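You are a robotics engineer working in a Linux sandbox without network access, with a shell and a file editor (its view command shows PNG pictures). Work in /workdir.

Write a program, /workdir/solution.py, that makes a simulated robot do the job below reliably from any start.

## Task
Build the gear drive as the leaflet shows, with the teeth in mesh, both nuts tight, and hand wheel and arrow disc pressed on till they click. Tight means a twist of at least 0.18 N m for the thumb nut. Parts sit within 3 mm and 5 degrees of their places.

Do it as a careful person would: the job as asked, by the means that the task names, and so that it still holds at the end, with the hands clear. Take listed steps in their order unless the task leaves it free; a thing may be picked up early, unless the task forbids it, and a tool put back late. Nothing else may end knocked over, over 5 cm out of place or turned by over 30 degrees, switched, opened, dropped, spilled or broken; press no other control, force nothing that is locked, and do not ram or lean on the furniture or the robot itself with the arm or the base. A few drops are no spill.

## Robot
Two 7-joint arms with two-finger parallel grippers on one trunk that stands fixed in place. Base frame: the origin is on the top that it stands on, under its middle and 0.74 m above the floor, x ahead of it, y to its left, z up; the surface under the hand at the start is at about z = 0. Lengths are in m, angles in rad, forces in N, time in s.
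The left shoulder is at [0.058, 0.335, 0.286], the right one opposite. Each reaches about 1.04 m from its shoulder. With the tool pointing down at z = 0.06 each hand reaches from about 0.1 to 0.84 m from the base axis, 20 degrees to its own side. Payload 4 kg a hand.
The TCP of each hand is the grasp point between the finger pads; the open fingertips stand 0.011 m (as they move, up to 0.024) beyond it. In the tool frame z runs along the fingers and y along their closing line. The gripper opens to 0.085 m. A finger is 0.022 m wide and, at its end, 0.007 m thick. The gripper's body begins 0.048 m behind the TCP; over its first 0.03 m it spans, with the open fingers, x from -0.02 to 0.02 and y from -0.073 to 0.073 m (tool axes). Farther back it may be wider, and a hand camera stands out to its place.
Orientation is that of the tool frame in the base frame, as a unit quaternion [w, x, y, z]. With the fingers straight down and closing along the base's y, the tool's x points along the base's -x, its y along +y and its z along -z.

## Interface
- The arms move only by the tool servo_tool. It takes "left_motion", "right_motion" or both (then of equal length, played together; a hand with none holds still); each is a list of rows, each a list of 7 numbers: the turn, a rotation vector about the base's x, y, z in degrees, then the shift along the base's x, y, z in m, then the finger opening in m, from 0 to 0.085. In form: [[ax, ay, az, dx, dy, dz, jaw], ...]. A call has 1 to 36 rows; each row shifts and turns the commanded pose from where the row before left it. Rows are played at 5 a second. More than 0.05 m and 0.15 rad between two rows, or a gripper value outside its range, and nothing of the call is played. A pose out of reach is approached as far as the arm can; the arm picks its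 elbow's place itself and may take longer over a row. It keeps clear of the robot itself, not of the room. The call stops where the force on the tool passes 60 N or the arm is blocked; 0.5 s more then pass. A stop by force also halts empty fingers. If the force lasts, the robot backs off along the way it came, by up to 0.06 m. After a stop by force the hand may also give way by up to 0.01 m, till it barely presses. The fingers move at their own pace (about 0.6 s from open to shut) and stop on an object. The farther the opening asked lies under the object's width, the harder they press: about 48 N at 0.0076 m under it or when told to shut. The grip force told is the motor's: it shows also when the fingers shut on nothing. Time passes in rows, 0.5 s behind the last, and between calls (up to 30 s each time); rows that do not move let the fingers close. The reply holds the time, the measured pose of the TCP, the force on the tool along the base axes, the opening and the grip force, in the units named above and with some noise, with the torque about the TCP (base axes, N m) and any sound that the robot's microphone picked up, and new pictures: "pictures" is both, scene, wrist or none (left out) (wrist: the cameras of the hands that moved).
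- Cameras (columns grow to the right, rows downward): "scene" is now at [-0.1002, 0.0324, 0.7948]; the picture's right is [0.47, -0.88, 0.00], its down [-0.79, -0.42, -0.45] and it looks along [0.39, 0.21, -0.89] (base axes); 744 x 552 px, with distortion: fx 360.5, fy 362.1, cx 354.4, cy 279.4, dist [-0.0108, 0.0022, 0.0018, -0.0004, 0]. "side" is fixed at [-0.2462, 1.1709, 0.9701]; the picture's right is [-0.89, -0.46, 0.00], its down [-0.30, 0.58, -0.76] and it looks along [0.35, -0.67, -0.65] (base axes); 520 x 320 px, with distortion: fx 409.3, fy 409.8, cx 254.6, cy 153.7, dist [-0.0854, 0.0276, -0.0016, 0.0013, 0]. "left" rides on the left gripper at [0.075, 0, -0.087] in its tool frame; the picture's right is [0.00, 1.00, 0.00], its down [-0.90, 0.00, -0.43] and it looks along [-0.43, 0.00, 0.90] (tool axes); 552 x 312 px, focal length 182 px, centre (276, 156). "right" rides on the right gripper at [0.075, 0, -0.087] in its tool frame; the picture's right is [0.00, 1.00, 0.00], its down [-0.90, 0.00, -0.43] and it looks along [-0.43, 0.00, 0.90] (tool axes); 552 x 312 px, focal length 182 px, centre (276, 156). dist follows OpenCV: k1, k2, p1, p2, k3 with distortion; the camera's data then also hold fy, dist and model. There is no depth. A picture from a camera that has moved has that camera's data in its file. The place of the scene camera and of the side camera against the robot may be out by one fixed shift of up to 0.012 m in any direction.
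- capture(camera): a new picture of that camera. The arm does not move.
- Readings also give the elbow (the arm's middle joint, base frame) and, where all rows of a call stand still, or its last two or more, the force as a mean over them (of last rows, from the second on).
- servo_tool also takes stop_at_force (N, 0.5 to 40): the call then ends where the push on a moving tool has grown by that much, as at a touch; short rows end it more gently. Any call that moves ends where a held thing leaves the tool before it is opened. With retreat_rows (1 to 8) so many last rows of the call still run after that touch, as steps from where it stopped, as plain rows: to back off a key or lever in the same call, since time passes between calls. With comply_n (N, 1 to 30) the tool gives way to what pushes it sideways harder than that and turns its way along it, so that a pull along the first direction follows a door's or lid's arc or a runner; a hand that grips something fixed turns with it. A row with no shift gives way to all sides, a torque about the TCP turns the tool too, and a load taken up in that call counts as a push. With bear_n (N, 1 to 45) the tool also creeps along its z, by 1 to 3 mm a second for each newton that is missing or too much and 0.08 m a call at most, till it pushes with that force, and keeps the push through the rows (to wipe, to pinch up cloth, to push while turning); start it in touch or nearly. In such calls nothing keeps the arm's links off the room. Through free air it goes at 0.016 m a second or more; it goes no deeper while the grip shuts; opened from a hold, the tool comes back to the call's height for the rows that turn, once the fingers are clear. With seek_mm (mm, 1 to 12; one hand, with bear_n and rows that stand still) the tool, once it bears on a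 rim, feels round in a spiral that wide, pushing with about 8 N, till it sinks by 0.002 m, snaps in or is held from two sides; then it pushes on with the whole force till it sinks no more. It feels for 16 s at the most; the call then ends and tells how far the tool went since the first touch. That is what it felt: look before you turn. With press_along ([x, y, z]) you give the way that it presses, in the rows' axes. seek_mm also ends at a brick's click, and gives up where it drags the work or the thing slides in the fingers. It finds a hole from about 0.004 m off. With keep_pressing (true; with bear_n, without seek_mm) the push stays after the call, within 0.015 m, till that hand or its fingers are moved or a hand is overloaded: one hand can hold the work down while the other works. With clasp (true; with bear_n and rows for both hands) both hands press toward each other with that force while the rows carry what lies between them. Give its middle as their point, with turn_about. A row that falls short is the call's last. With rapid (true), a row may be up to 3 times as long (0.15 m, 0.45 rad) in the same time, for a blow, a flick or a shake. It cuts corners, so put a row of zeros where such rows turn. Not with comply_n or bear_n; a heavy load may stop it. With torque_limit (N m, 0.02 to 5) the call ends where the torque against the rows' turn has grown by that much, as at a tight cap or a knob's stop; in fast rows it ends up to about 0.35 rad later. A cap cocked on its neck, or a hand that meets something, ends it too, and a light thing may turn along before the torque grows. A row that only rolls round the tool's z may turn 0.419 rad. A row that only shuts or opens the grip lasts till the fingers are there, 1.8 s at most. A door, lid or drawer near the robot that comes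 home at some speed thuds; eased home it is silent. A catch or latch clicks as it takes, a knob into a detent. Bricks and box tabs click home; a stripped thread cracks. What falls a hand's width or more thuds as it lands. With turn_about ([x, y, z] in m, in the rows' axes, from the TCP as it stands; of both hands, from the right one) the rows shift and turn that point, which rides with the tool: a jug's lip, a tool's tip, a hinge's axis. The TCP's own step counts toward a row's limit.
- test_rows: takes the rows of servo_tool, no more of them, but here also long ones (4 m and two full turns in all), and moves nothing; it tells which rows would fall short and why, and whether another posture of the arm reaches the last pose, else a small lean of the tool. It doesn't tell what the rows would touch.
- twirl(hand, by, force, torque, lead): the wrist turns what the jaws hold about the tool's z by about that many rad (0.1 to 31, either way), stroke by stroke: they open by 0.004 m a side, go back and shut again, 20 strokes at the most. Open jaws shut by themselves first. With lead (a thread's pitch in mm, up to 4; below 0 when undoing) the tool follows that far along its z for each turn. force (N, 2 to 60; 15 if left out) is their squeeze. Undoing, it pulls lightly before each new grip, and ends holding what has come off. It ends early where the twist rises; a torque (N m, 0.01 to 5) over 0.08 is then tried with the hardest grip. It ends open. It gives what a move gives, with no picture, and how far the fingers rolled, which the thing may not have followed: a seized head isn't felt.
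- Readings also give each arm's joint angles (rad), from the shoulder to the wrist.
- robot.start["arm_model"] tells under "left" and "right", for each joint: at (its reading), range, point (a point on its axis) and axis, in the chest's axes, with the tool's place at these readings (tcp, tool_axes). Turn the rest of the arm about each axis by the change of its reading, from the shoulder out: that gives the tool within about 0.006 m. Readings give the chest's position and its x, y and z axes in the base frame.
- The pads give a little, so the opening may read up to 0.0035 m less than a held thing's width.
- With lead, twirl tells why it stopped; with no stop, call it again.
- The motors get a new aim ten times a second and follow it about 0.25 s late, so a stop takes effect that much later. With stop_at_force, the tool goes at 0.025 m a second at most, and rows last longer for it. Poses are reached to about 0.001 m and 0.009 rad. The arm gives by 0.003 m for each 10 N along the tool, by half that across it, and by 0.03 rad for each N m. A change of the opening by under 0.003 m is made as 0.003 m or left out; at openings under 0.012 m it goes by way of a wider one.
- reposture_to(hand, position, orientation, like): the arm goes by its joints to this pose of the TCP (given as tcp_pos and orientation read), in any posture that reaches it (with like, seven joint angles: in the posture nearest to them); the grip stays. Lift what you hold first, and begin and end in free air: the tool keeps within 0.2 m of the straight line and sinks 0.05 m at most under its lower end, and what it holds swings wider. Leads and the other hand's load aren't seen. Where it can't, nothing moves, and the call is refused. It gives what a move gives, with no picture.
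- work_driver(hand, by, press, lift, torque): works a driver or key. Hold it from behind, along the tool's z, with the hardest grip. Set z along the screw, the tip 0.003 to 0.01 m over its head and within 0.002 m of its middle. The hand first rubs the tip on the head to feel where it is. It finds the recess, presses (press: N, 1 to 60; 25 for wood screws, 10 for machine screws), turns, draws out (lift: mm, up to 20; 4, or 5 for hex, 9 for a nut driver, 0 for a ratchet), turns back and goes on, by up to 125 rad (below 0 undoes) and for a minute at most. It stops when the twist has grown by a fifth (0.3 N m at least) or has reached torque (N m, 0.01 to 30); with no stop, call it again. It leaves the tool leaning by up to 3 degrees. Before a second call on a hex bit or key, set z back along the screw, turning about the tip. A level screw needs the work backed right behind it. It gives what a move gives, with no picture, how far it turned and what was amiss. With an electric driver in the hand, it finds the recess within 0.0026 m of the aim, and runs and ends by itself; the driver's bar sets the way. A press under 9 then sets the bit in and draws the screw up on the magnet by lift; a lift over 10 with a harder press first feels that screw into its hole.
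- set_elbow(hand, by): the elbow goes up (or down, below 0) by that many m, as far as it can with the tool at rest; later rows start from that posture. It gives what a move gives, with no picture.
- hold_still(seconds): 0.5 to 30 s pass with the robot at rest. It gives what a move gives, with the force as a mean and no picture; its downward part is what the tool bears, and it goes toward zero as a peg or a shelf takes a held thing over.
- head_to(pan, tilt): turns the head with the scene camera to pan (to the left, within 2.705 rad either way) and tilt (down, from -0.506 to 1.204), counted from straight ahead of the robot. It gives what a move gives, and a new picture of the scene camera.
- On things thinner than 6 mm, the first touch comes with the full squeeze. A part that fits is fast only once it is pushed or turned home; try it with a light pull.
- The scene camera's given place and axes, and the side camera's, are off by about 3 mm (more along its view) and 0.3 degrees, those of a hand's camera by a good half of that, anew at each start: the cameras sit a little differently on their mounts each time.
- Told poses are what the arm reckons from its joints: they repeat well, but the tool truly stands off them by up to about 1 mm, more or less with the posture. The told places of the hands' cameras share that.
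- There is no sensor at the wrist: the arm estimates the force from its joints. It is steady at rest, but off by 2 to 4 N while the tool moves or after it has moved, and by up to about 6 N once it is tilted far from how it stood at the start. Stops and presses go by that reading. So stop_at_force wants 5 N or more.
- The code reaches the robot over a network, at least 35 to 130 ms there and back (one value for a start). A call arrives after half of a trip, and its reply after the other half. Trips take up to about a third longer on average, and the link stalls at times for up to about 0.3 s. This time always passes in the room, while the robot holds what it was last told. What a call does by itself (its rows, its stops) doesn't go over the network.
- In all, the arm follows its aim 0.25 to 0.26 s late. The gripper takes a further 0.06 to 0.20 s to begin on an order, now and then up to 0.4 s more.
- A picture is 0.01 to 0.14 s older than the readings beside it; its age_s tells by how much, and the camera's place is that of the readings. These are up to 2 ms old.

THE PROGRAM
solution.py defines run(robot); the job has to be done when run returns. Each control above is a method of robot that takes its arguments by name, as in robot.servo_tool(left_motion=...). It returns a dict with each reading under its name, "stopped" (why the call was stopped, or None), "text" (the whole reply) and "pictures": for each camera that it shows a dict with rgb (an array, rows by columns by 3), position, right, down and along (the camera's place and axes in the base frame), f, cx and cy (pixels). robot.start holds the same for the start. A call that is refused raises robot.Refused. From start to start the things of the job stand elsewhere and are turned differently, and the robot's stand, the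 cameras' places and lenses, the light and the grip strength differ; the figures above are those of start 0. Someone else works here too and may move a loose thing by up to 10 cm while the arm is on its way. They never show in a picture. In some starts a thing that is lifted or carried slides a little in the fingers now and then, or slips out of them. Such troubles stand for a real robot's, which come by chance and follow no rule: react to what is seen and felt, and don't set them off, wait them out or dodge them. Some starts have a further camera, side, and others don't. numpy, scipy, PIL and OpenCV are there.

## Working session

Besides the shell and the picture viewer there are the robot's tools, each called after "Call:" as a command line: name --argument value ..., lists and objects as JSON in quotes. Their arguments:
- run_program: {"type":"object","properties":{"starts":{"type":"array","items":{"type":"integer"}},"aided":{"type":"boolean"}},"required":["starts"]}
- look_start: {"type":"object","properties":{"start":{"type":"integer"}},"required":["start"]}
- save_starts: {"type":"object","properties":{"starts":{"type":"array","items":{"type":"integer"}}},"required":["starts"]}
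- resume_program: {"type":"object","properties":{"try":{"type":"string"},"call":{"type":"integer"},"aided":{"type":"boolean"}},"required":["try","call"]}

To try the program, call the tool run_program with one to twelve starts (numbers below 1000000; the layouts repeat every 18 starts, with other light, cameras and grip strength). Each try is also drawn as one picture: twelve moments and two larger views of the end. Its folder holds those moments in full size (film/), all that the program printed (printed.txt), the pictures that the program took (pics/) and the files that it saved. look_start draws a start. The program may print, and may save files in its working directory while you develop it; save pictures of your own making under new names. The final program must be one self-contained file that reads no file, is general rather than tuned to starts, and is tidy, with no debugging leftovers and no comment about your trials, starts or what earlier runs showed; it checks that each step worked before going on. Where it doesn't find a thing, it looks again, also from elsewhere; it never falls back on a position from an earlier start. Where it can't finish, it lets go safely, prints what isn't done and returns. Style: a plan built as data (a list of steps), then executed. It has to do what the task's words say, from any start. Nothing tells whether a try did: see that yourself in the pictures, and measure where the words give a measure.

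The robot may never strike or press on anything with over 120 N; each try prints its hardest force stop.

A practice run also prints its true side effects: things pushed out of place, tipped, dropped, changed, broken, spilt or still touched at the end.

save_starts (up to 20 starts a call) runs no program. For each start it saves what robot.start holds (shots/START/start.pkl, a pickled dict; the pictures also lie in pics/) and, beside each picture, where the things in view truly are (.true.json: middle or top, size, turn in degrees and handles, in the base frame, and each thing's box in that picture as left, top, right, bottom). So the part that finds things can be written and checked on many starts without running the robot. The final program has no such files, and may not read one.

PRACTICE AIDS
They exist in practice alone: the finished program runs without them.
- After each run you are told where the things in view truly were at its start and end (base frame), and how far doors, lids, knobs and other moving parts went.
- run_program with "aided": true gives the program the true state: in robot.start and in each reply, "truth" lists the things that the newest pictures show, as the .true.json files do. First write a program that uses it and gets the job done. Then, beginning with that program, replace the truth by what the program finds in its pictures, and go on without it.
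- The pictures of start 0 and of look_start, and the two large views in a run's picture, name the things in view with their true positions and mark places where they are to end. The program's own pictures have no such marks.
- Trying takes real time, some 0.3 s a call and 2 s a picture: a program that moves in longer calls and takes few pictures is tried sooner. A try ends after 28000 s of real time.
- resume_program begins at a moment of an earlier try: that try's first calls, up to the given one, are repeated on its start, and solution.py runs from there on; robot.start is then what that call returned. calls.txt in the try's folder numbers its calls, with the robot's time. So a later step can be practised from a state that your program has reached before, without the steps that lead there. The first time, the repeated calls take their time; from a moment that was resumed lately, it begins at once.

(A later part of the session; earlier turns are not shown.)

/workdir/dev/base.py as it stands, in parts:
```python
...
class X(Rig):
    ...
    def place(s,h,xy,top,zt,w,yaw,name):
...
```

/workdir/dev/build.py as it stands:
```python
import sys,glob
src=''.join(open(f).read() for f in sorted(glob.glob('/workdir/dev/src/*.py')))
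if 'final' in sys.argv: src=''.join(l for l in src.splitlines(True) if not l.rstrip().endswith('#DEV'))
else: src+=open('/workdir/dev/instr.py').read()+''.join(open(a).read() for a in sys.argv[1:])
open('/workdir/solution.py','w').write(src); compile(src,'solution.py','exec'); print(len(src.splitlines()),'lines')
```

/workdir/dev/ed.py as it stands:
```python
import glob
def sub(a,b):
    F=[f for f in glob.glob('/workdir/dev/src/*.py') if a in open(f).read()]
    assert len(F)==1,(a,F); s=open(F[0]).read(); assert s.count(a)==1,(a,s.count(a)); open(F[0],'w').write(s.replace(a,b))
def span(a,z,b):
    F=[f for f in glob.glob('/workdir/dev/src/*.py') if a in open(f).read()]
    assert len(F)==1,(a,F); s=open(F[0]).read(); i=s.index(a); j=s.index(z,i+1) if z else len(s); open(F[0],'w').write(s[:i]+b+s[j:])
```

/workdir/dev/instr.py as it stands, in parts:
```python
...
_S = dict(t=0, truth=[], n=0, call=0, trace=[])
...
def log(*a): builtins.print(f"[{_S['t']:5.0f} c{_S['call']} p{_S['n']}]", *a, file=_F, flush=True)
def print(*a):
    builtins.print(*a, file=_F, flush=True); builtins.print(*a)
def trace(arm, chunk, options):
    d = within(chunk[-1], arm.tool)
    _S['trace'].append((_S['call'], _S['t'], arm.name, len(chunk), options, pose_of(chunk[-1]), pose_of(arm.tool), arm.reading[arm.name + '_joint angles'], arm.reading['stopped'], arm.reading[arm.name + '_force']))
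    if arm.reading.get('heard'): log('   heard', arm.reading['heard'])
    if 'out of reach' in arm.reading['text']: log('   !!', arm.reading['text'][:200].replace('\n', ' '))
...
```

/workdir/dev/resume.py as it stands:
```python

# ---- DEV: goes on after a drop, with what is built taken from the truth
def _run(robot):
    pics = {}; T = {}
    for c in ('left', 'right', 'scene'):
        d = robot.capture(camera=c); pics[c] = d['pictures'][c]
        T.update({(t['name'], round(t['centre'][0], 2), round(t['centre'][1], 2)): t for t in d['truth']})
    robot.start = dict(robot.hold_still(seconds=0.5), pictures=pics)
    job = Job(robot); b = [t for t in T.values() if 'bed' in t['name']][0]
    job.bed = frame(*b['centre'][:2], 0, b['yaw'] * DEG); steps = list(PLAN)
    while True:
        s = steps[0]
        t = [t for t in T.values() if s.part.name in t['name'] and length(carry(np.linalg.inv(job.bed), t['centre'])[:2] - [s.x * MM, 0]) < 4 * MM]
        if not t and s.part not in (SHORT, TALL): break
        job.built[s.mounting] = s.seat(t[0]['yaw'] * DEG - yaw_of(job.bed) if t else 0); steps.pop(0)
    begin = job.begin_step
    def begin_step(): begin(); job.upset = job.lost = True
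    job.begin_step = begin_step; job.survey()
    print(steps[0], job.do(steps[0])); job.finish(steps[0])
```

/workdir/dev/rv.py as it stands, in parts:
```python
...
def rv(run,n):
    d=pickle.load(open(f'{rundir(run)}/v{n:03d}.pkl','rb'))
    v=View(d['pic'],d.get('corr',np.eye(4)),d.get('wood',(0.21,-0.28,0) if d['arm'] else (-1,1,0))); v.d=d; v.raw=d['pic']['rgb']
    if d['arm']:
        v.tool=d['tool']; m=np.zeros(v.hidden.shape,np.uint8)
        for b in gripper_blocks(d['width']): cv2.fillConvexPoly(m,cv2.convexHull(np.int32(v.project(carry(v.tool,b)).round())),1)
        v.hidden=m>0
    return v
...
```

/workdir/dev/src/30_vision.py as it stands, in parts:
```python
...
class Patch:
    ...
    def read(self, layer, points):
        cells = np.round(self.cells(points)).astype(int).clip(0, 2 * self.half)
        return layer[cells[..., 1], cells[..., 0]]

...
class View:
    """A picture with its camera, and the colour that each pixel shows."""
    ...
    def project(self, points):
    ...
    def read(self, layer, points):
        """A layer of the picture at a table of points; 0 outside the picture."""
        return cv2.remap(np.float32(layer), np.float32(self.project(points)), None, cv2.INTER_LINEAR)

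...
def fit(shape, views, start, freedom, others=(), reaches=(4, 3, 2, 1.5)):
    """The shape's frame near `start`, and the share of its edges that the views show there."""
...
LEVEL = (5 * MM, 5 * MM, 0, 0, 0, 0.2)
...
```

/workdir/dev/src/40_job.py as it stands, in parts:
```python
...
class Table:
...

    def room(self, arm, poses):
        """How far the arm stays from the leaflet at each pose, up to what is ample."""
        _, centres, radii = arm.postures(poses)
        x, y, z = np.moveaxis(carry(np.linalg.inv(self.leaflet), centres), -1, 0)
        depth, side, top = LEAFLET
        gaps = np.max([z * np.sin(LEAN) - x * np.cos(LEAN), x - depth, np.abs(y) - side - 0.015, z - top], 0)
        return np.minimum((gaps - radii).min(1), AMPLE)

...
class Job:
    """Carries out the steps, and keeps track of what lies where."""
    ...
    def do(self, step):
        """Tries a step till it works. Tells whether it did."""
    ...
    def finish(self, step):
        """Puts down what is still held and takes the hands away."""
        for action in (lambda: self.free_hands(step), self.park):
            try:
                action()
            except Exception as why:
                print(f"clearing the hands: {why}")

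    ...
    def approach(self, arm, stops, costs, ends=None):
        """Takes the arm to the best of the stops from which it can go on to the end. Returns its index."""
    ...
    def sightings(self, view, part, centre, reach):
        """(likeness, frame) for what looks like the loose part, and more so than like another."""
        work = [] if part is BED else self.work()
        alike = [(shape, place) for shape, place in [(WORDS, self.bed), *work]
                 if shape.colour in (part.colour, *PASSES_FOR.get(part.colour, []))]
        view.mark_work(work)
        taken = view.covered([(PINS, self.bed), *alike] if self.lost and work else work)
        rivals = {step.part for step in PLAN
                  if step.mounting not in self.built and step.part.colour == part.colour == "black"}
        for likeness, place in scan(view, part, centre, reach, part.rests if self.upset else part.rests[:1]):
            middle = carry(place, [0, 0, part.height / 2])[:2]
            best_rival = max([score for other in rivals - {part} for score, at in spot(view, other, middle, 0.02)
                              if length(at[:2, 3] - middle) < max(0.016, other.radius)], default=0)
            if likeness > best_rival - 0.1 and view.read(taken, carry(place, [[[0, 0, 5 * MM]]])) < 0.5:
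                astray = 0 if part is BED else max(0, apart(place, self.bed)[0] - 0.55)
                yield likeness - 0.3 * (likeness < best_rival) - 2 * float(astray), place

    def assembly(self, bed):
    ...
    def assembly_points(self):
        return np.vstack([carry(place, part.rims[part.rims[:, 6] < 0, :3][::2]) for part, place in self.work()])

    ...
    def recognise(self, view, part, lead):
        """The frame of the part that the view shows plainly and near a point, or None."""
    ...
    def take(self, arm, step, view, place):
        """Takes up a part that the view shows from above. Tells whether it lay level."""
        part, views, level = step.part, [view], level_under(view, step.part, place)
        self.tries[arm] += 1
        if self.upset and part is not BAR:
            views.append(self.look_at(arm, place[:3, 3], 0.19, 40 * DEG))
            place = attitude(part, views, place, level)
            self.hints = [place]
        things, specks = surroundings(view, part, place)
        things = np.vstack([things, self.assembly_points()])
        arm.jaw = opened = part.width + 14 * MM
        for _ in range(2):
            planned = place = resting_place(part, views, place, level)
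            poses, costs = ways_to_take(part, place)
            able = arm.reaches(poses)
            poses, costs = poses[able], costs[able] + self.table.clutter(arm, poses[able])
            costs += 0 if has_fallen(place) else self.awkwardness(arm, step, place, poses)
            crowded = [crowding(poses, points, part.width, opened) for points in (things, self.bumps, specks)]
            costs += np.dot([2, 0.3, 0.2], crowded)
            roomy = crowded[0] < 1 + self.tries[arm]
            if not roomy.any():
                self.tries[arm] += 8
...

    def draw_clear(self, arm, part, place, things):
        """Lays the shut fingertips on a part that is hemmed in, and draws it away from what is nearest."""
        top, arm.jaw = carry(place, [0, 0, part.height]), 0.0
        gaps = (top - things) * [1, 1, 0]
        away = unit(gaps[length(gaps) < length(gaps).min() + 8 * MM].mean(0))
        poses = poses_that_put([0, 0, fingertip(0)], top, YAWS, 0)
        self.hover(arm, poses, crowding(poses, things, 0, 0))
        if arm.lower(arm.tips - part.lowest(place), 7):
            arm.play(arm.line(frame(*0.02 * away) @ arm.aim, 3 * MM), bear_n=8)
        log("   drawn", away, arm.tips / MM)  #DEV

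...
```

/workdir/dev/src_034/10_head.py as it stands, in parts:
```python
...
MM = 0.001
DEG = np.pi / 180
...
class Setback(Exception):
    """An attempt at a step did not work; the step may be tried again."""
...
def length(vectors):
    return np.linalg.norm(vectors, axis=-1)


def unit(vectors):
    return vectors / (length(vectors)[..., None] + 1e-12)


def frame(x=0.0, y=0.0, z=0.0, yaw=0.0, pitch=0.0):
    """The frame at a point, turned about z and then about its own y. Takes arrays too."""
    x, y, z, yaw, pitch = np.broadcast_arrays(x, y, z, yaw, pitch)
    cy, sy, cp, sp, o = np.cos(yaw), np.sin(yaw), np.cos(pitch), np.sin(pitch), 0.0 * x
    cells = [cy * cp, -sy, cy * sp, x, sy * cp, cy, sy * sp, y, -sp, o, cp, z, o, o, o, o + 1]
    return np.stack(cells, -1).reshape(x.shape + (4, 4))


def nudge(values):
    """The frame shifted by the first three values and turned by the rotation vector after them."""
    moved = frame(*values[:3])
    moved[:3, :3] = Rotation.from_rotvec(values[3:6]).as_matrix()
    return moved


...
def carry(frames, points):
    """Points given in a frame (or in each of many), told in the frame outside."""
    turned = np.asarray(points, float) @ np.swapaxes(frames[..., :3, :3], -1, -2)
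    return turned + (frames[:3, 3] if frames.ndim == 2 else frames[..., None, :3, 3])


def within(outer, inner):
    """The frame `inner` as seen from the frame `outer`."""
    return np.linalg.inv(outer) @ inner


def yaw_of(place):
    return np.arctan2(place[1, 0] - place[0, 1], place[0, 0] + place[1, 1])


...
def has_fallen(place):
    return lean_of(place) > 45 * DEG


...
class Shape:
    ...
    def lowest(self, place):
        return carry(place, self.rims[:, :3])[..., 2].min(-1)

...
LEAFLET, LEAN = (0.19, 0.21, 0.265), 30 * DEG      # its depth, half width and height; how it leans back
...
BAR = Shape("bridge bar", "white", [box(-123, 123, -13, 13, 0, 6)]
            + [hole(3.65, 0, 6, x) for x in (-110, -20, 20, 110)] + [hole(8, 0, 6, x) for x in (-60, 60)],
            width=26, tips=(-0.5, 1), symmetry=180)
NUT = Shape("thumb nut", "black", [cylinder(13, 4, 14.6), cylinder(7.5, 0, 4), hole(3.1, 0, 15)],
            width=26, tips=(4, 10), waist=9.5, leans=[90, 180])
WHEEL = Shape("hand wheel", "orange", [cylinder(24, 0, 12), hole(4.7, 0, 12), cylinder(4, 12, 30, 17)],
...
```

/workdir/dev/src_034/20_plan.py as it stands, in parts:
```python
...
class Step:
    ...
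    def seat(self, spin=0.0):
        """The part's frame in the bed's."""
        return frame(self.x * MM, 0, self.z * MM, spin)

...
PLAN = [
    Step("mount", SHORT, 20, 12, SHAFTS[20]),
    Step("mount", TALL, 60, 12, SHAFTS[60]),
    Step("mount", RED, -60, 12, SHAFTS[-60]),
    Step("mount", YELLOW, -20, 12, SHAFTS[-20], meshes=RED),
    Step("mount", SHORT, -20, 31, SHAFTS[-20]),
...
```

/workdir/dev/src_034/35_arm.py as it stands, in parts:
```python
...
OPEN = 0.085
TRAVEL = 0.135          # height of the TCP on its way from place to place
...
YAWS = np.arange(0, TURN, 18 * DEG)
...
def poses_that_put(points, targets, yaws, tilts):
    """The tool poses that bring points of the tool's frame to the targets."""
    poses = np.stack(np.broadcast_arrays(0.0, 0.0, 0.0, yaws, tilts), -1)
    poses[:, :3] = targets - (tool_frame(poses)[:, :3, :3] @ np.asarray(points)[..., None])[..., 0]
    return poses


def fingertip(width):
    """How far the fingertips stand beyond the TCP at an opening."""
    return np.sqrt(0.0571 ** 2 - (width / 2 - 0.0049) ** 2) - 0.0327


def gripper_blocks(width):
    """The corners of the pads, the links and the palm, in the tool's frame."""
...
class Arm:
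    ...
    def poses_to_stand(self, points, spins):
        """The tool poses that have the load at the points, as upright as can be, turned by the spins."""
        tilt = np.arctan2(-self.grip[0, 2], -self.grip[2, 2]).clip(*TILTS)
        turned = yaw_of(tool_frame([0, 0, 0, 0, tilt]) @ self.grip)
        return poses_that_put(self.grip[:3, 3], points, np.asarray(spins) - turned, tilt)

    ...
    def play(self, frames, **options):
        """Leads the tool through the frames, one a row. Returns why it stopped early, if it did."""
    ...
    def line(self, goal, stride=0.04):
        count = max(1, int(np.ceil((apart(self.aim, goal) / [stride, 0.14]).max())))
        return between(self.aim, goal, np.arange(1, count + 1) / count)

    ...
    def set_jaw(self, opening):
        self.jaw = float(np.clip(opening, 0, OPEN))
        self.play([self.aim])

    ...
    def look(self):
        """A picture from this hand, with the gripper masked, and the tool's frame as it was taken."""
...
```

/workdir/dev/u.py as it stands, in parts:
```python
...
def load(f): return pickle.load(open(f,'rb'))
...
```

View /workdir/tmp/bar.png

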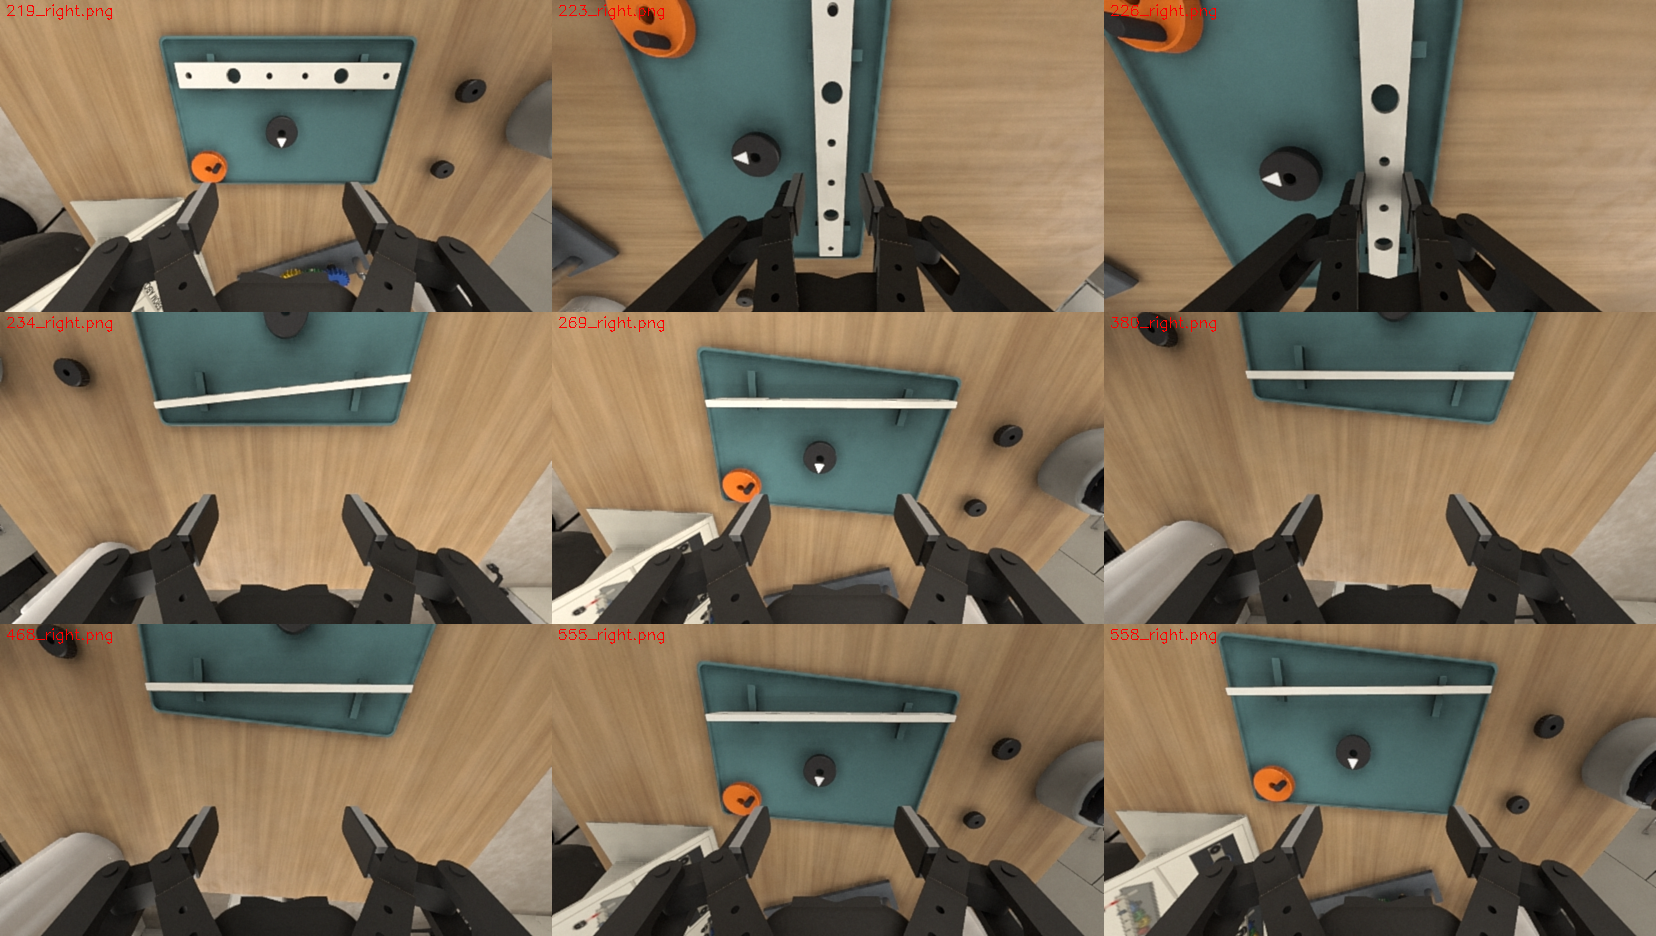

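```bash
cd /workdir; cat tmp/w.py; python - <<'E'
import sys; sys.path.insert(0,'dev')
from ed import *
sub("""            width=26, tips=(-0.5, 1), symmetry=180)
""","""            width=26, tips=(-0.5, 1), symmetry=180)
BAR.rests.append(nudge([0, 3 * MM, 13 * MM, 90 * DEG, 0, 0]))       # on its long edge
""")
sub("""        things = np.vstack([things, self.assembly_points()])
        arm.jaw = opened""","""        things = np.vstack([things, self.assembly_points()])
        if part is BAR and has_fallen(place):
            self.draw_clear(arm, part, place, things)
            raise Setback(f"the {part.name} stood on its edge")
        arm.jaw = opened""")
span('''    def draw_clear(self''','''        poses = poses_that_put([0, 0, fingertip(0)], top, YAWS, 0)''','''    def draw_clear(self, arm, part, place, things):
        """Lays the shut fingertips on a part and draws it away from what is nearest. One on its edge tips over."""
        middle, arm.jaw = carry(place, [0, 0, part.height / 2]), 0.0
        top = np.r_[middle[:2], 2 * middle[2] - part.lowest(place)]
        gaps = (top - things) * [1, 1, 0]
        away = gaps[length(gaps) < length(gaps).min() + 8 * MM].mean(0)
        away = unit((away @ place[:3, 2]) * place[:3, 2] if has_fallen(place) else away)
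''')
E
grep -n -A14 "def draw_clear" dev/src/40_job.py
```

```text
exec(open('dev/rv.py').read())
import sys
def mkjob(v):
    job=Job.__new__(Job); job.bed=v.d['bed']; job.built={}; job.upset=job.lost=True; loose=[]
    for t in v.d['truth']:
        P=[p for p in PARTS.values() if p is not BED and p.name in t['name']]
        if not P: continue
        c=carry(np.linalg.inv(job.bed),t['centre'])
        S=[s for s in PLAN if s.action=='mount' and s.part is P[0] and length(c[:2]-[s.x*MM,0])<3*MM and t['tilt']<5]
        if S: job.built[S[0]]=frame(S[0].x*MM,0,t['foot_top_z'][0],t['yaw']*DEG-yaw_of(job.bed))
        else: loose.append((P[0],t,c))
    return job,loose
if __name__=='__main__':
  for run in sys.argv[1:]:
    sp=step_parts(run); cnt={}
    for n in tagged(run,'near')+tagged(run,'bed check'):
        v=rv(run,n); part=sp[n]
        if v.d.get('bed') is None or length(v.eye[:2]-v.d['bed'][:2,3])>0.1 or v.d['load']: continue
        cnt[part]=cnt.get(part,0)+1
        if cnt[part]>4: continue
        job,loose=mkjob(v); out=[]; seen=[]
        mine=[(t,c) for p,t,c in loose if p is part]
        for s,pl in job.sightings(v,part,job.bed[:3,3],0.13):
            c=carry(within(job.bed,pl),[0,0,part.height/2])
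            if s<0.4 or abs(c[1])>0.075 or any(length(c-q)<part.radius for q in seen): continue
            seen.append(c)
            p2,sh=fit_any_spin(part,[v],job.onto_work(v,part,pl),LEVEL)
            ok=any(length((c-q)[:2])<0.02 for t,q in mine)
            out.append(f"{'T' if ok else 'FALSE'} {s:.2f}/{sh:.2f} {np.int32(c[:2]/MM)} z{part.lowest(p2)/MM:.0f}")
        print(run[-3:],n,part.name,[np.int32(c/MM).tolist() for t,c in mine if abs(c[1])<0.07],out,flush=True)
393:    def draw_clear(self, arm, part, place, things):
394-        """Lays the shut fingertips on a part and draws it away from what is nearest. One on its edge tips over."""
395-        middle, arm.jaw = carry(place, [0, 0, part.height / 2]), 0.0
396-        top = np.r_[middle[:2], 2 * middle[2] - part.lowest(place)]
397-        gaps = (top - things) * [1, 1, 0]
398-        away = gaps[length(gaps) < length(gaps).min() + 8 * MM].mean(0)
399-        away = unit((away @ place[:3, 2]) * place[:3, 2] if has_fallen(place) else away)
400-        poses = poses_that_put([0, 0, fingertip(0)], top, YAWS, 0)
401-        self.hover(arm, poses, crowding(poses, things, 0, 0))
402-        if arm.lower(arm.tips - part.lowest(place), 7):
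403-            arm.play(arm.line(frame(*0.02 * away) @ arm.aim, 3 * MM), bear_n=8)
404-        log("   drawn", away, arm.tips / MM)  #DEV
405-
406-    def take_back(self, arm, part, place):
407-        """Takes a part off its shaft again."""
```

```bash
cd /workdir; cat > tmp/b.py <<'E'
exec(open('dev/rv.py').read())
import json,sys
run,lo,hi=sys.argv[1],int(sys.argv[2]),int(sys.argv[3]); bed=frame(*map(float,sys.argv[4:6]),0,float(sys.argv[6])*DEG)
def pic(f):
    d=json.load(open(f)); d['rgb']=cv2.imread(f[:-4]+'png')[...,::-1].copy(); return d
wood={n:View(pic(f'runs/{run}/pics/000_{n}.json')).wood for n in ('left','right')}
mount=np.eye(4); mount[:3]=np.transpose([[0,1,0],[-.9026,0,-.4305],[-.4305,0,.9026],[.075,0,-.087]])
job=Job.__new__(Job); job.bed=bed; job.built={s:s.seat() for s in PLAN[:7]}; job.upset=job.lost=True
for f in sorted(glob.glob(f'runs/{run}/pics/*.json'),key=lambda f:int(f.split('/')[-1].split('_')[0])):
    n,name=f.split('/')[-1][:-5].split('_')
    if name not in wood or not lo<=int(n)<=hi: continue
    v=View(pic(f),np.eye(4),wood[name]); v.tool=v.camera@np.linalg.inv(mount); m=np.zeros(v.hidden.shape,np.uint8)
    for b in gripper_blocks(0.085): cv2.fillConvexPoly(m,cv2.convexHull(np.int32(v.project(carry(v.tool,b)).round())),1)
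    v.hidden=m>0
    lead=np.r_[v.eye[:2],0]
    hits=[h for h in job.sightings(v,BAR,lead,0.13) if h[0]>0.4]
    r=job.recognise(v,BAR,lead)
    print(n,name,np.int32(v.eye/MM),[(round(s,2),*np.int32(p[:3,3]/MM).tolist(),'E' if has_fallen(p) else 'F',round(fit(BAR,[v],p,LEVEL)[1],2)) for s,p in hits[:4]],'->',None if r is None else (np.int32(r[:3,3]/MM).tolist(),bool(has_fallen(r))),flush=True)
E
timeout 570 python tmp/b.py 037_start500004 219 560 .303 .323 -154
```

```text
219 right [353 -52 237] [(0.92, 341, -46, 13, 'F', 0.77), (0.71, 335, -46, 0, 'F', 0.29)] -> ([341, -45, 13], False)
223 right [420 -46 159] [(0.92, 342, -49, 13, 'F', 0.66), (0.79, 366, -49, 0, 'F', 0.21)] -> ([344, -49, 13], False)
226 right [420 -46 124] [(0.64, 327, -49, 0, 'F', 0.27), (0.62, 384, -49, 13, 'F', 0.4)] -> ([386, -49, 13], False)
231 right [299 330 223] [] -> None
234 right [343 -37 225] [(0.97, 349, -43, 26, 'E', 0.8), (0.92, 358, -43, 13, 'E', 0.72)] -> ([351, -42, 26], True)
238 right [524 237 237] [(0.59, 506, 228, 26, 'E', 0.45), (0.58, 503, 261, 13, 'E', 0.46)] -> ([505, 264, 13], True)
244 left [219 767 383] [] -> None
245 right [ 218 -767  383] [] -> None
250 right [431 231 221] [(0.56, 509, 303, 0, 'F', 0.16), (0.56, 503, 309, 13, 'F', 0.14)] -> None
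257 left [153 562 359] [] -> None
260 left [404 511 360] [(0.5, 506, 442, 0, 'F', 0.32), (0.49, 503, 442, 13, 'F', 0.3)] -> ([509, 441, 0], False)
263 left [383 162 360] [] -> None
269 right [344 -65 224] [(0.87, 341, -41, 26, 'E', 0.61), (0.79, 329, -41, 13, 'E', 0.5)] -> ([339, -43, 26], True)
274 left [153 162 360] [] -> None
279 right [ 154 -561  358] [] -> None
283 right [ 403 -511  360] [] -> None
286 right [ 383 -161  359] [(0.65, 326, -41, 0, 'F', 0.3), (0.63, 338, -44, 13, 'F', 0.32)] -> ([338, -44, 13], False)
289 right [ 154 -162  359] [] -> None
295 left [429 459 212] [] -> None
298 left [509 348 237] [(0.55, 503, 270, 26, 'E', 0.59), (0.53, 503, 255, 13, 'E', 0.36)] -> ([506, 271, 26], True)
301 left [-86 513 237] [(0.44, -95, 408, 13, 'F', 0.22), (0.43, -95, 408, 0, 'F', 0.23)] -> ([-95, 409, 0], False)
308 right [-74 -64 237] [] -> None
316 right [598 142 224] [] -> None
322 left [-71 120 237] [] -> None
329 right [337 254 210] [] -> None
335 left [219 767 383] [] -> None
336 right [ 219 -767  383] [] -> None
340 right [525 242 236] [(0.62, 504, 263, 26, 'E', 0.37), (0.56, 504, 236, 13, 'E', 0.27)] -> ([506, 261, 26], True)
347 left [154 561 359] [] -> None
350 left [403 511 359] [(0.5, 505, 442, 0, 'F', 0.34), (0.48, 502, 442, 13, 'F', 0.28)] -> ([509, 442, 0], False)
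374 left [383 161 360] [] -> None
380 right [347 -50 224] [(0.95, 355, -41, 13, 'E', 0.85), (0.94, 358, -41, 26, 'E', 0.88)] -> ([359, -42, 26], True)
385 left [153 162 359] [] -> None
390 right [ 154 -562  358] [] -> None
393 right [ 403 -511  359] [] -> None
396 right [ 383 -161  359] [(0.65, 347, -38, 0, 'F', 0.3), (0.63, 341, -41, 13, 'F', 0.37)] -> ([340, -38, 13], False)
400 right [ 154 -162  359] [] -> None
405 left [511 438 224] [] -> None
411 right [401 205 213] [(0.65, 503, 265, 13, 'F', 0.25), (0.65, 509, 292, 0, 'F', 0.17)] -> None
414 right [433 249 208] [(0.58, 511, 285, 0, 'F', 0.18), (0.56, 505, 300, 13, 'F', 0.14)] -> None
421 left [-71 119 238] [] -> None
428 right [-161  -76  221] [] -> None
433 right [592 151 224] [] -> None
440 right [337 254 211] [] -> None
445 left [220 767 382] [] -> None
446 right [ 219 -767  383] [] -> None
450 right [524 237 237] [(0.6, 506, 231, 26, 'E', 0.33), (0.58, 503, 258, 13, 'E', 0.45)] -> ([505, 260, 13], True)
456 left [154 561 359] [] -> None
460 left [404 512 359] [(0.51, 506, 440, 0, 'F', 0.42), (0.49, 503, 440, 13, 'F', 0.29)] -> ([509, 437, 0], False)
463 left [384 161 359] [] -> None
468 right [344 -50 224] [(0.97, 349, -41, 26, 'E', 0.9), (0.94, 352, -41, 13, 'E', 0.84)] -> ([350, -42, 26], True)
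473 left [153 162 359] [] -> None
478 right [ 153 -562  359] [] -> None
482 right [ 404 -512  359] [] -> None
485 right [ 383 -162  359] [(0.65, 347, -39, 0, 'F', 0.32), (0.63, 341, -45, 13, 'F', 0.32)] -> ([340, -47, 13], False)
488 right [ 153 -161  360] [] -> None
493 left [508 442 225] [] -> None
497 left [427 370 225] [(0.57, 508, 295, 0, 'F', 0.27), (0.55, 502, 310, 13, 'F', 0.26), (0.45, 502, 481, 0, 'F', 0.28), (0.41, 496, 496, 13, 'F', 0.18)] -> ([508, 295, 0], False)
501 left [433 264 211] [(0.57, 508, 306, 0, 'F', 0.24), (0.56, 502, 306, 13, 'F', 0.24)] -> None
509 right [-76 -49 238] [] -> None
518 right [595 143 225] [] -> None
526 left [-70 118 237] [] -> None
531 left [219 767 383] [] -> None
532 right [ 218 -767  383] [] -> None
536 right [432 230 222] [(0.56, 504, 308, 13, 'F', 0.14), (0.55, 510, 311, 0, 'F', 0.25)] -> ([512, 312, 0], False)
542 left [153 561 359] [] -> None
545 left [403 511 360] [(0.49, 508, 439, 0, 'F', 0.42), (0.49, 502, 442, 13, 'F', 0.33)] -> ([510, 437, 0], False)
550 left [383 162 359] [] -> None
555 right [345 -68 224] [(0.81, 336, -44, 26, 'E', 0.58), (0.75, 348, -41, 13, 'E', 0.39), (0.4, 321, -50, 0, 'F', 0.16)] -> ([338, -44, 26], True)
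558 right [321 -45 224] [(0.95, 351, -42, 26, 'E', 0.8), (0.94, 351, -42, 13, 'E', 0.59)] -> ([351, -42, 26], True)
```

```bash
cd /workdir; python - <<'E'
import sys; sys.path.insert(0,'dev')
from ed import *
sub('''    def room(self, arm, poses):
''','''    def is_leaflet(self, place):
        """Whether what seems to lie at a place would be on the leaflet."""
        x, y, _ = within(self.leaflet, place)[:3, 3]
        return x > -6 * MM and abs(y) < LEAFLET[1]

    def room(self, arm, poses):
''')
sub('''                yield likeness - 0.3 * (likeness < best_rival) - 2 * float(astray), place
''','''                doubtful = likeness < best_rival or self.table.is_leaflet(place)
                yield float(likeness - 0.3 * doubtful - 2 * astray), place
''')
E
python dev/build.py dev/resume.py
```

```text
1776 lines
```

Call:
resume_program --try "037_start500004" --call 194 --aided true

```text
start 500004: the program ran to its end; ended at 489 s after 62 calls; force stops 0; side effects: none; picture: runs/038_start500004/film.png
truly, at the start (base frame, m): gear drive bed middle [0.303, 0.323, 0.031], turned -154.0 degrees; red pinion middle [0.415, 0.58, 0.03], turned -90.0 degrees; yellow double gear middle [0.33, 0.5, 0.015], turned -90.0 degrees; green double gear middle [0.325, 0.582, 0.015], turned -90.0 degrees; blue gear middle [0.415, 0.502, 0.02], turned -90.0 degrees; short spacer middle [0.154, 0.49, 0.005], turned 146.0 degrees; short spacer middle [0.138, 0.541, 0.005], turned 74.0 degrees; tall spacer middle [0.22, 0.602, 0.015], turned 107.0 degrees; bridge bar middle [0.345, -0.046, 0.016], turned 0.0 degrees; thumb nut middle [0.125, -0.029, 0.008], turned -85.0 degrees; thumb nut middle [0.116, 0.079, 0.008], turned -99.0 degrees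; orange hand wheel middle [0.453, 0.075, 0.02], turned -157.0 degrees; black arrow disc middle [0.35, 0.022, 0.011], turned 0.0 degrees; gear tray middle [0.33, 0.54, 0.006], turned -90.0 degrees; gear drive leaflet middle [0.593, 0.352, 0.133], turned -87.0 degrees; fittings tray middle [0.345, 0.01, 0.007], turned -90.0 degrees
truly, at the end (base frame, m): gear drive bed middle [0.303, 0.323, 0.031], turned -154.0 degrees; red pinion middle [0.357, 0.35, 0.037], turned -82.0 degrees; yellow double gear middle [0.322, 0.332, 0.022], turned -125.0 degrees; green double gear middle [0.285, 0.315, 0.032], turned -118.0 degrees; blue gear middle [0.249, 0.297, 0.047], turned -31.0 degrees; short spacer middle [0.321, 0.332, 0.036], turned 136.0 degrees; short spacer middle [0.285, 0.315, 0.017], turned -26.0 degrees; tall spacer middle [0.249, 0.297, 0.022], turned 114.0 degrees; bridge bar middle [0.303, 0.323, 0.046], turned 26.0 degrees; thumb nut middle [0.125, -0.029, 0.008], turned -85.0 degrees; thumb nut middle [0.116, 0.079, 0.008], turned -99.0 degrees; orange hand wheel middle [0.453, 0.075, 0.02], turned -157.0 degrees; black arrow disc middle [0.35, 0.022, 0.011], turned 0.0 degrees; teal t-shirt middle [0.292, 0.838, 0.044], its own corners (two of the hem, then the upper outer ends) [[0.198, 0.83, 0.003], [0.302, 0.856, 0.002], [0.211, 0.709, 0.012], [0.223, 0.897, 0.001]], the middle of its top edge [0.402, 0.806, 0.005], 12% lying open; gear tray middle [0.33, 0.54, 0.006], turned -90.0 degrees
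mount the bridge bar at +0 mm: the bridge bar stood on its edge
mount the bridge bar at +0 mm True
```

```bash
cd /workdir; cut -c1-190 runs/038_start500004/log.txt; python - <<'E'
import pickle,numpy as np,cv2,glob
np.set_printoptions(precision=4,suppress=True,linewidth=200)
for t in pickle.load(open('runs/038_start500004/trace.pkl','rb')):
    if t[6][2]<0.07: print(t[0],t[2],t[3],t[4],t[5],t[6],str(t[8])[:50],t[9])
fs=sorted(glob.glob('runs/038_start500004/v*.pkl'))[-6:]
t=[pickle.load(open(f,'rb'))['pic']['rgb'][...,::-1] for f in fs]
cv2.imwrite('tmp/bar.png',np.vstack([np.hstack(t[i:i+3]) for i in range(0,6,3)]))
E
```

```text
[  353 c4 p3]    leaflet [510. 348.] 3.151267873219527
[  360 c11 p6]    leaflet [510. 348.] 3.151267873219527
[  360 c11 p6] == mount the bridge bar at +0 mm
[  360 c11 p6]    hits 0.6 [(0.89, 347, -45), (0.88, 365, -45), (0.39, -158, 385), (0.39, 360, -45), (0.39, -149, 394)]
[  400 c14 p6]    at right [316.5 293.6 133.2] [-64.   0.] cost 0.46 room 0.035
[  400 c15 p7]    bed [306.4 325.   -2.3] -153.96048010438557 0.5274347188012206 [np.float32(1.3946779), np.float32(-0.6858422)]
[  404 c17 p7]    at right [369.  284.3 132.2] [278.1   0. ] cost 1.88 room 0.035
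[  406 c20 p8]    at right [251.8 298.3 120. ] [-63.9   0. ] cost 0.05 room 0.035
[  413 c23 p9]    at right [253.2 299.  120. ] [116.1   0. ] cost 0.47 room 0.035
[  415 c26 p10]    at right [352.9 368.1 147.4] [116.1  20. ] cost 0.93 room 0.035
[  415 c27 p11]    calibrated right [-3.6  0.9 -2. ] [ 0. -0. -0.] share 0.49
[  415 c27 p11]    vs truth [ 0.   0.4 -0.5] spin 0.1 lean 0/0 foot 0.0
[  420 c29 p11]    at right [341.4  22.1 163.2] [96.  0.] cost 0.19 room 0.035
[  420 c30 p12]    near [(0.92, 356, -42, 26)]
[  428 c33 p12]    at right [356.5 -45.5  98.2] [90.  0.] cost 0.02 room 0.035
[  434 c35 p12]    drawn [-0.1  1.  -0. ] 33.87961313385958
mount the bridge bar at +0 mm: the bridge bar stood on its edge
[  434 c35 p12] == mount the bridge bar at +0 mm
[  442 c38 p12]    at right [332.  262.5 137.2] [-63.9   0. ] cost 0.54 room 0.035
[  442 c39 p13]    near []
[  449 c41 p13]    at right [ 362.1 -109.7  163.2] [275.7   0. ] cost 0.19 room 0.035
[  449 c42 p14]    near [(0.86, 344, -39, 13)]
[  449 c42 p14]    resting level 0.013000000000000001 flat 0.79 free 0.80 lean 0.3 [-0.1 -0.   0.6]
[  459 c45 p14]    at right [343.2 -40.8  72.6] [186.1   0. ] cost 0.23 room 0.035
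[  459 c46 p15]    again [ 0.1 -0.3] share 0.74
[  459 c46 p15]    resting level 0.013000000000000001 flat 0.75 free 0.77 lean 0.5 [-0.1  0.   0.3]
[  459 c46 p15]    vs truth [0.2 0.  0.8] spin 0.1 lean 0/180 foot 0.013
[  464 c49 p16]    grip [-0.1  0.  23.5] [ 0.2 -0.3 23.9] w 0.0259
[  471 c53 p16]    at right [303.  323.1  94.9] [-153.9    0.1] cost 0.05 room 0.035
[  471 c54 p17]    grip check [-0.1 -0.   0.2] 0.0 w 0.0259 share 0.79 slid [-0.1 -0.   0.3] 0.79
[  471 c54 p17]    vs truth [-0.2  0.5 -0.4] spin -0.1 lean 0/180 foot 0.07
[  471 c54 p17]    bed check [ 0.1 -0.2] 0.11 share 0.45
[  475 c56 p17]    lowered gap 0.9 [-0.6 -0.2]
[  477 c59 p18]    inspect [-0.2  0.2 -0.1] 0.1 share 0.72 0.93
[  477 c59 p18]    vs truth [-0.3  0.5 -0.1] spin 0.5 lean 0/180 foot 0.043
mount the bridge bar at +0 mm True
[  489 c62 p18] real 168 s, cpu 60 s
34 right 21 {'stop_at_force': 7} [ 0.3564 -0.0454  0.0374  1.5708 -0.0006] [ 0.3563 -0.0452  0.0625  1.5708 -0.    ] stopped in row 15 (right hand): the force on the t [0.1, -1.5, 2.6]
35 right 7 {'bear_n': 8} [ 0.3543 -0.0253  0.0625  1.5708 -0.    ] [ 0.3544 -0.0257  0.0581  1.5708 -0.0028] None [0.7, -2.1, 0.5]
47 right 12 {'stop_at_force': 7} [ 0.3432 -0.041   0.0371 -3.0345  0.    ] [ 0.3434 -0.0407  0.0374 -3.0356 -0.0019] None [1.0, 0.8, 3.8]
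48 right 1 {} [ 0.3432 -0.041   0.0371 -3.0345  0.    ] [ 0.3435 -0.0408  0.0374 -3.0356 -0.0019] None [-0.3, 0.5, 5.6]
56 right 10 {'stop_at_force': 7} [ 0.3029  0.3233  0.0673 -2.6839  0.0037] [ 0.3036  0.3236  0.0679 -2.6817  0.0058] None [2.1, 0.2, 2.4]
57 right 1 {} [ 0.3029  0.3233  0.0673 -2.6839  0.0037] [ 0.3031  0.3234  0.0676 -2.6817  0.0058] None [2.4, -2.9, 1.6]
```

View /workdir/tmp/bar.png

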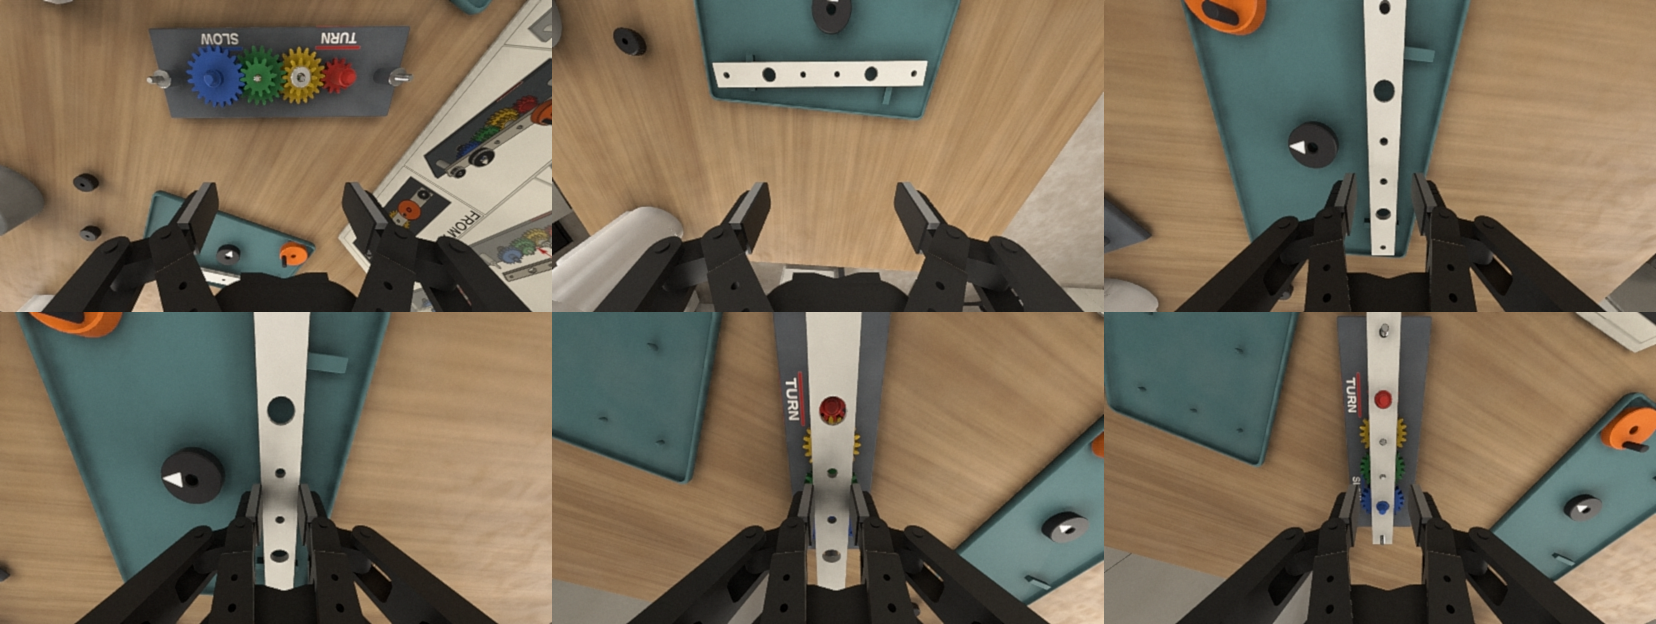

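```bash
cd /workdir; cat > dev/dropbar.py <<'E'

# ---- DEV: lets the bar tumble, for practice
_slide = Job.slide_on
_D = {'left': 4}
ATTEMPTS = 20
def _drop(job, arm, step):
    rng = _D['rng']; part = step.part
    if part is BAR and _D['left']:
        _D['left'] -= 1
        if rng.random() < 0.4:
            yaws = yaw_of(arm.tool @ arm.grip) + rng.uniform(-0.6, 0.6) + np.array([0, np.pi])
            stops = arm.poses_to_stand(carry(arm.bed, [0, 0, 0.1]), yaws)
            stops[:, 2] = TRAVEL
            stops[:, :2] += rng.random() * (arm.aim[:2, 3] - stops[:, :2])
            job.approach(arm, stops, 0 * stops[:, 0])
        home = arm.aim; roll = rng.choice([-1, 1]) * rng.uniform(10, 50) * DEG
        arm.play(arm.line(home @ nudge([0, 0, 0, roll, rng.uniform(-0.12, 0.12), 0])))
        log('#### DROP', within(arm.bed, arm.tool @ arm.grip)[:3, 3] / MM, f'roll {roll / DEG:.0f}')
        arm.set_jaw(OPEN); arm.play(arm.line(home)); arm.look()
        for t in _S['truth']:
            if part.name in t['name']: log('#### lies', np.array(t['centre']) / MM, 'tilt', t['tilt'], t['foot_top_z'])
        arm.set_jaw(part.width - 10 * MM)
        raise Setback('practice drop')
    return _slide(job, arm, step)
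Job.slide_on = _drop
def _run(robot):
    _D['rng'] = np.random.default_rng(int(abs(robot.start['pictures']['scene']['f']) * 1000))
    job = Job(robot)
    print(all(job.do(step) for step in PLAN[:8])); job.finish(PLAN[7])
E
python dev/build.py dev/dropbar.py
```

```text
1786 lines
```

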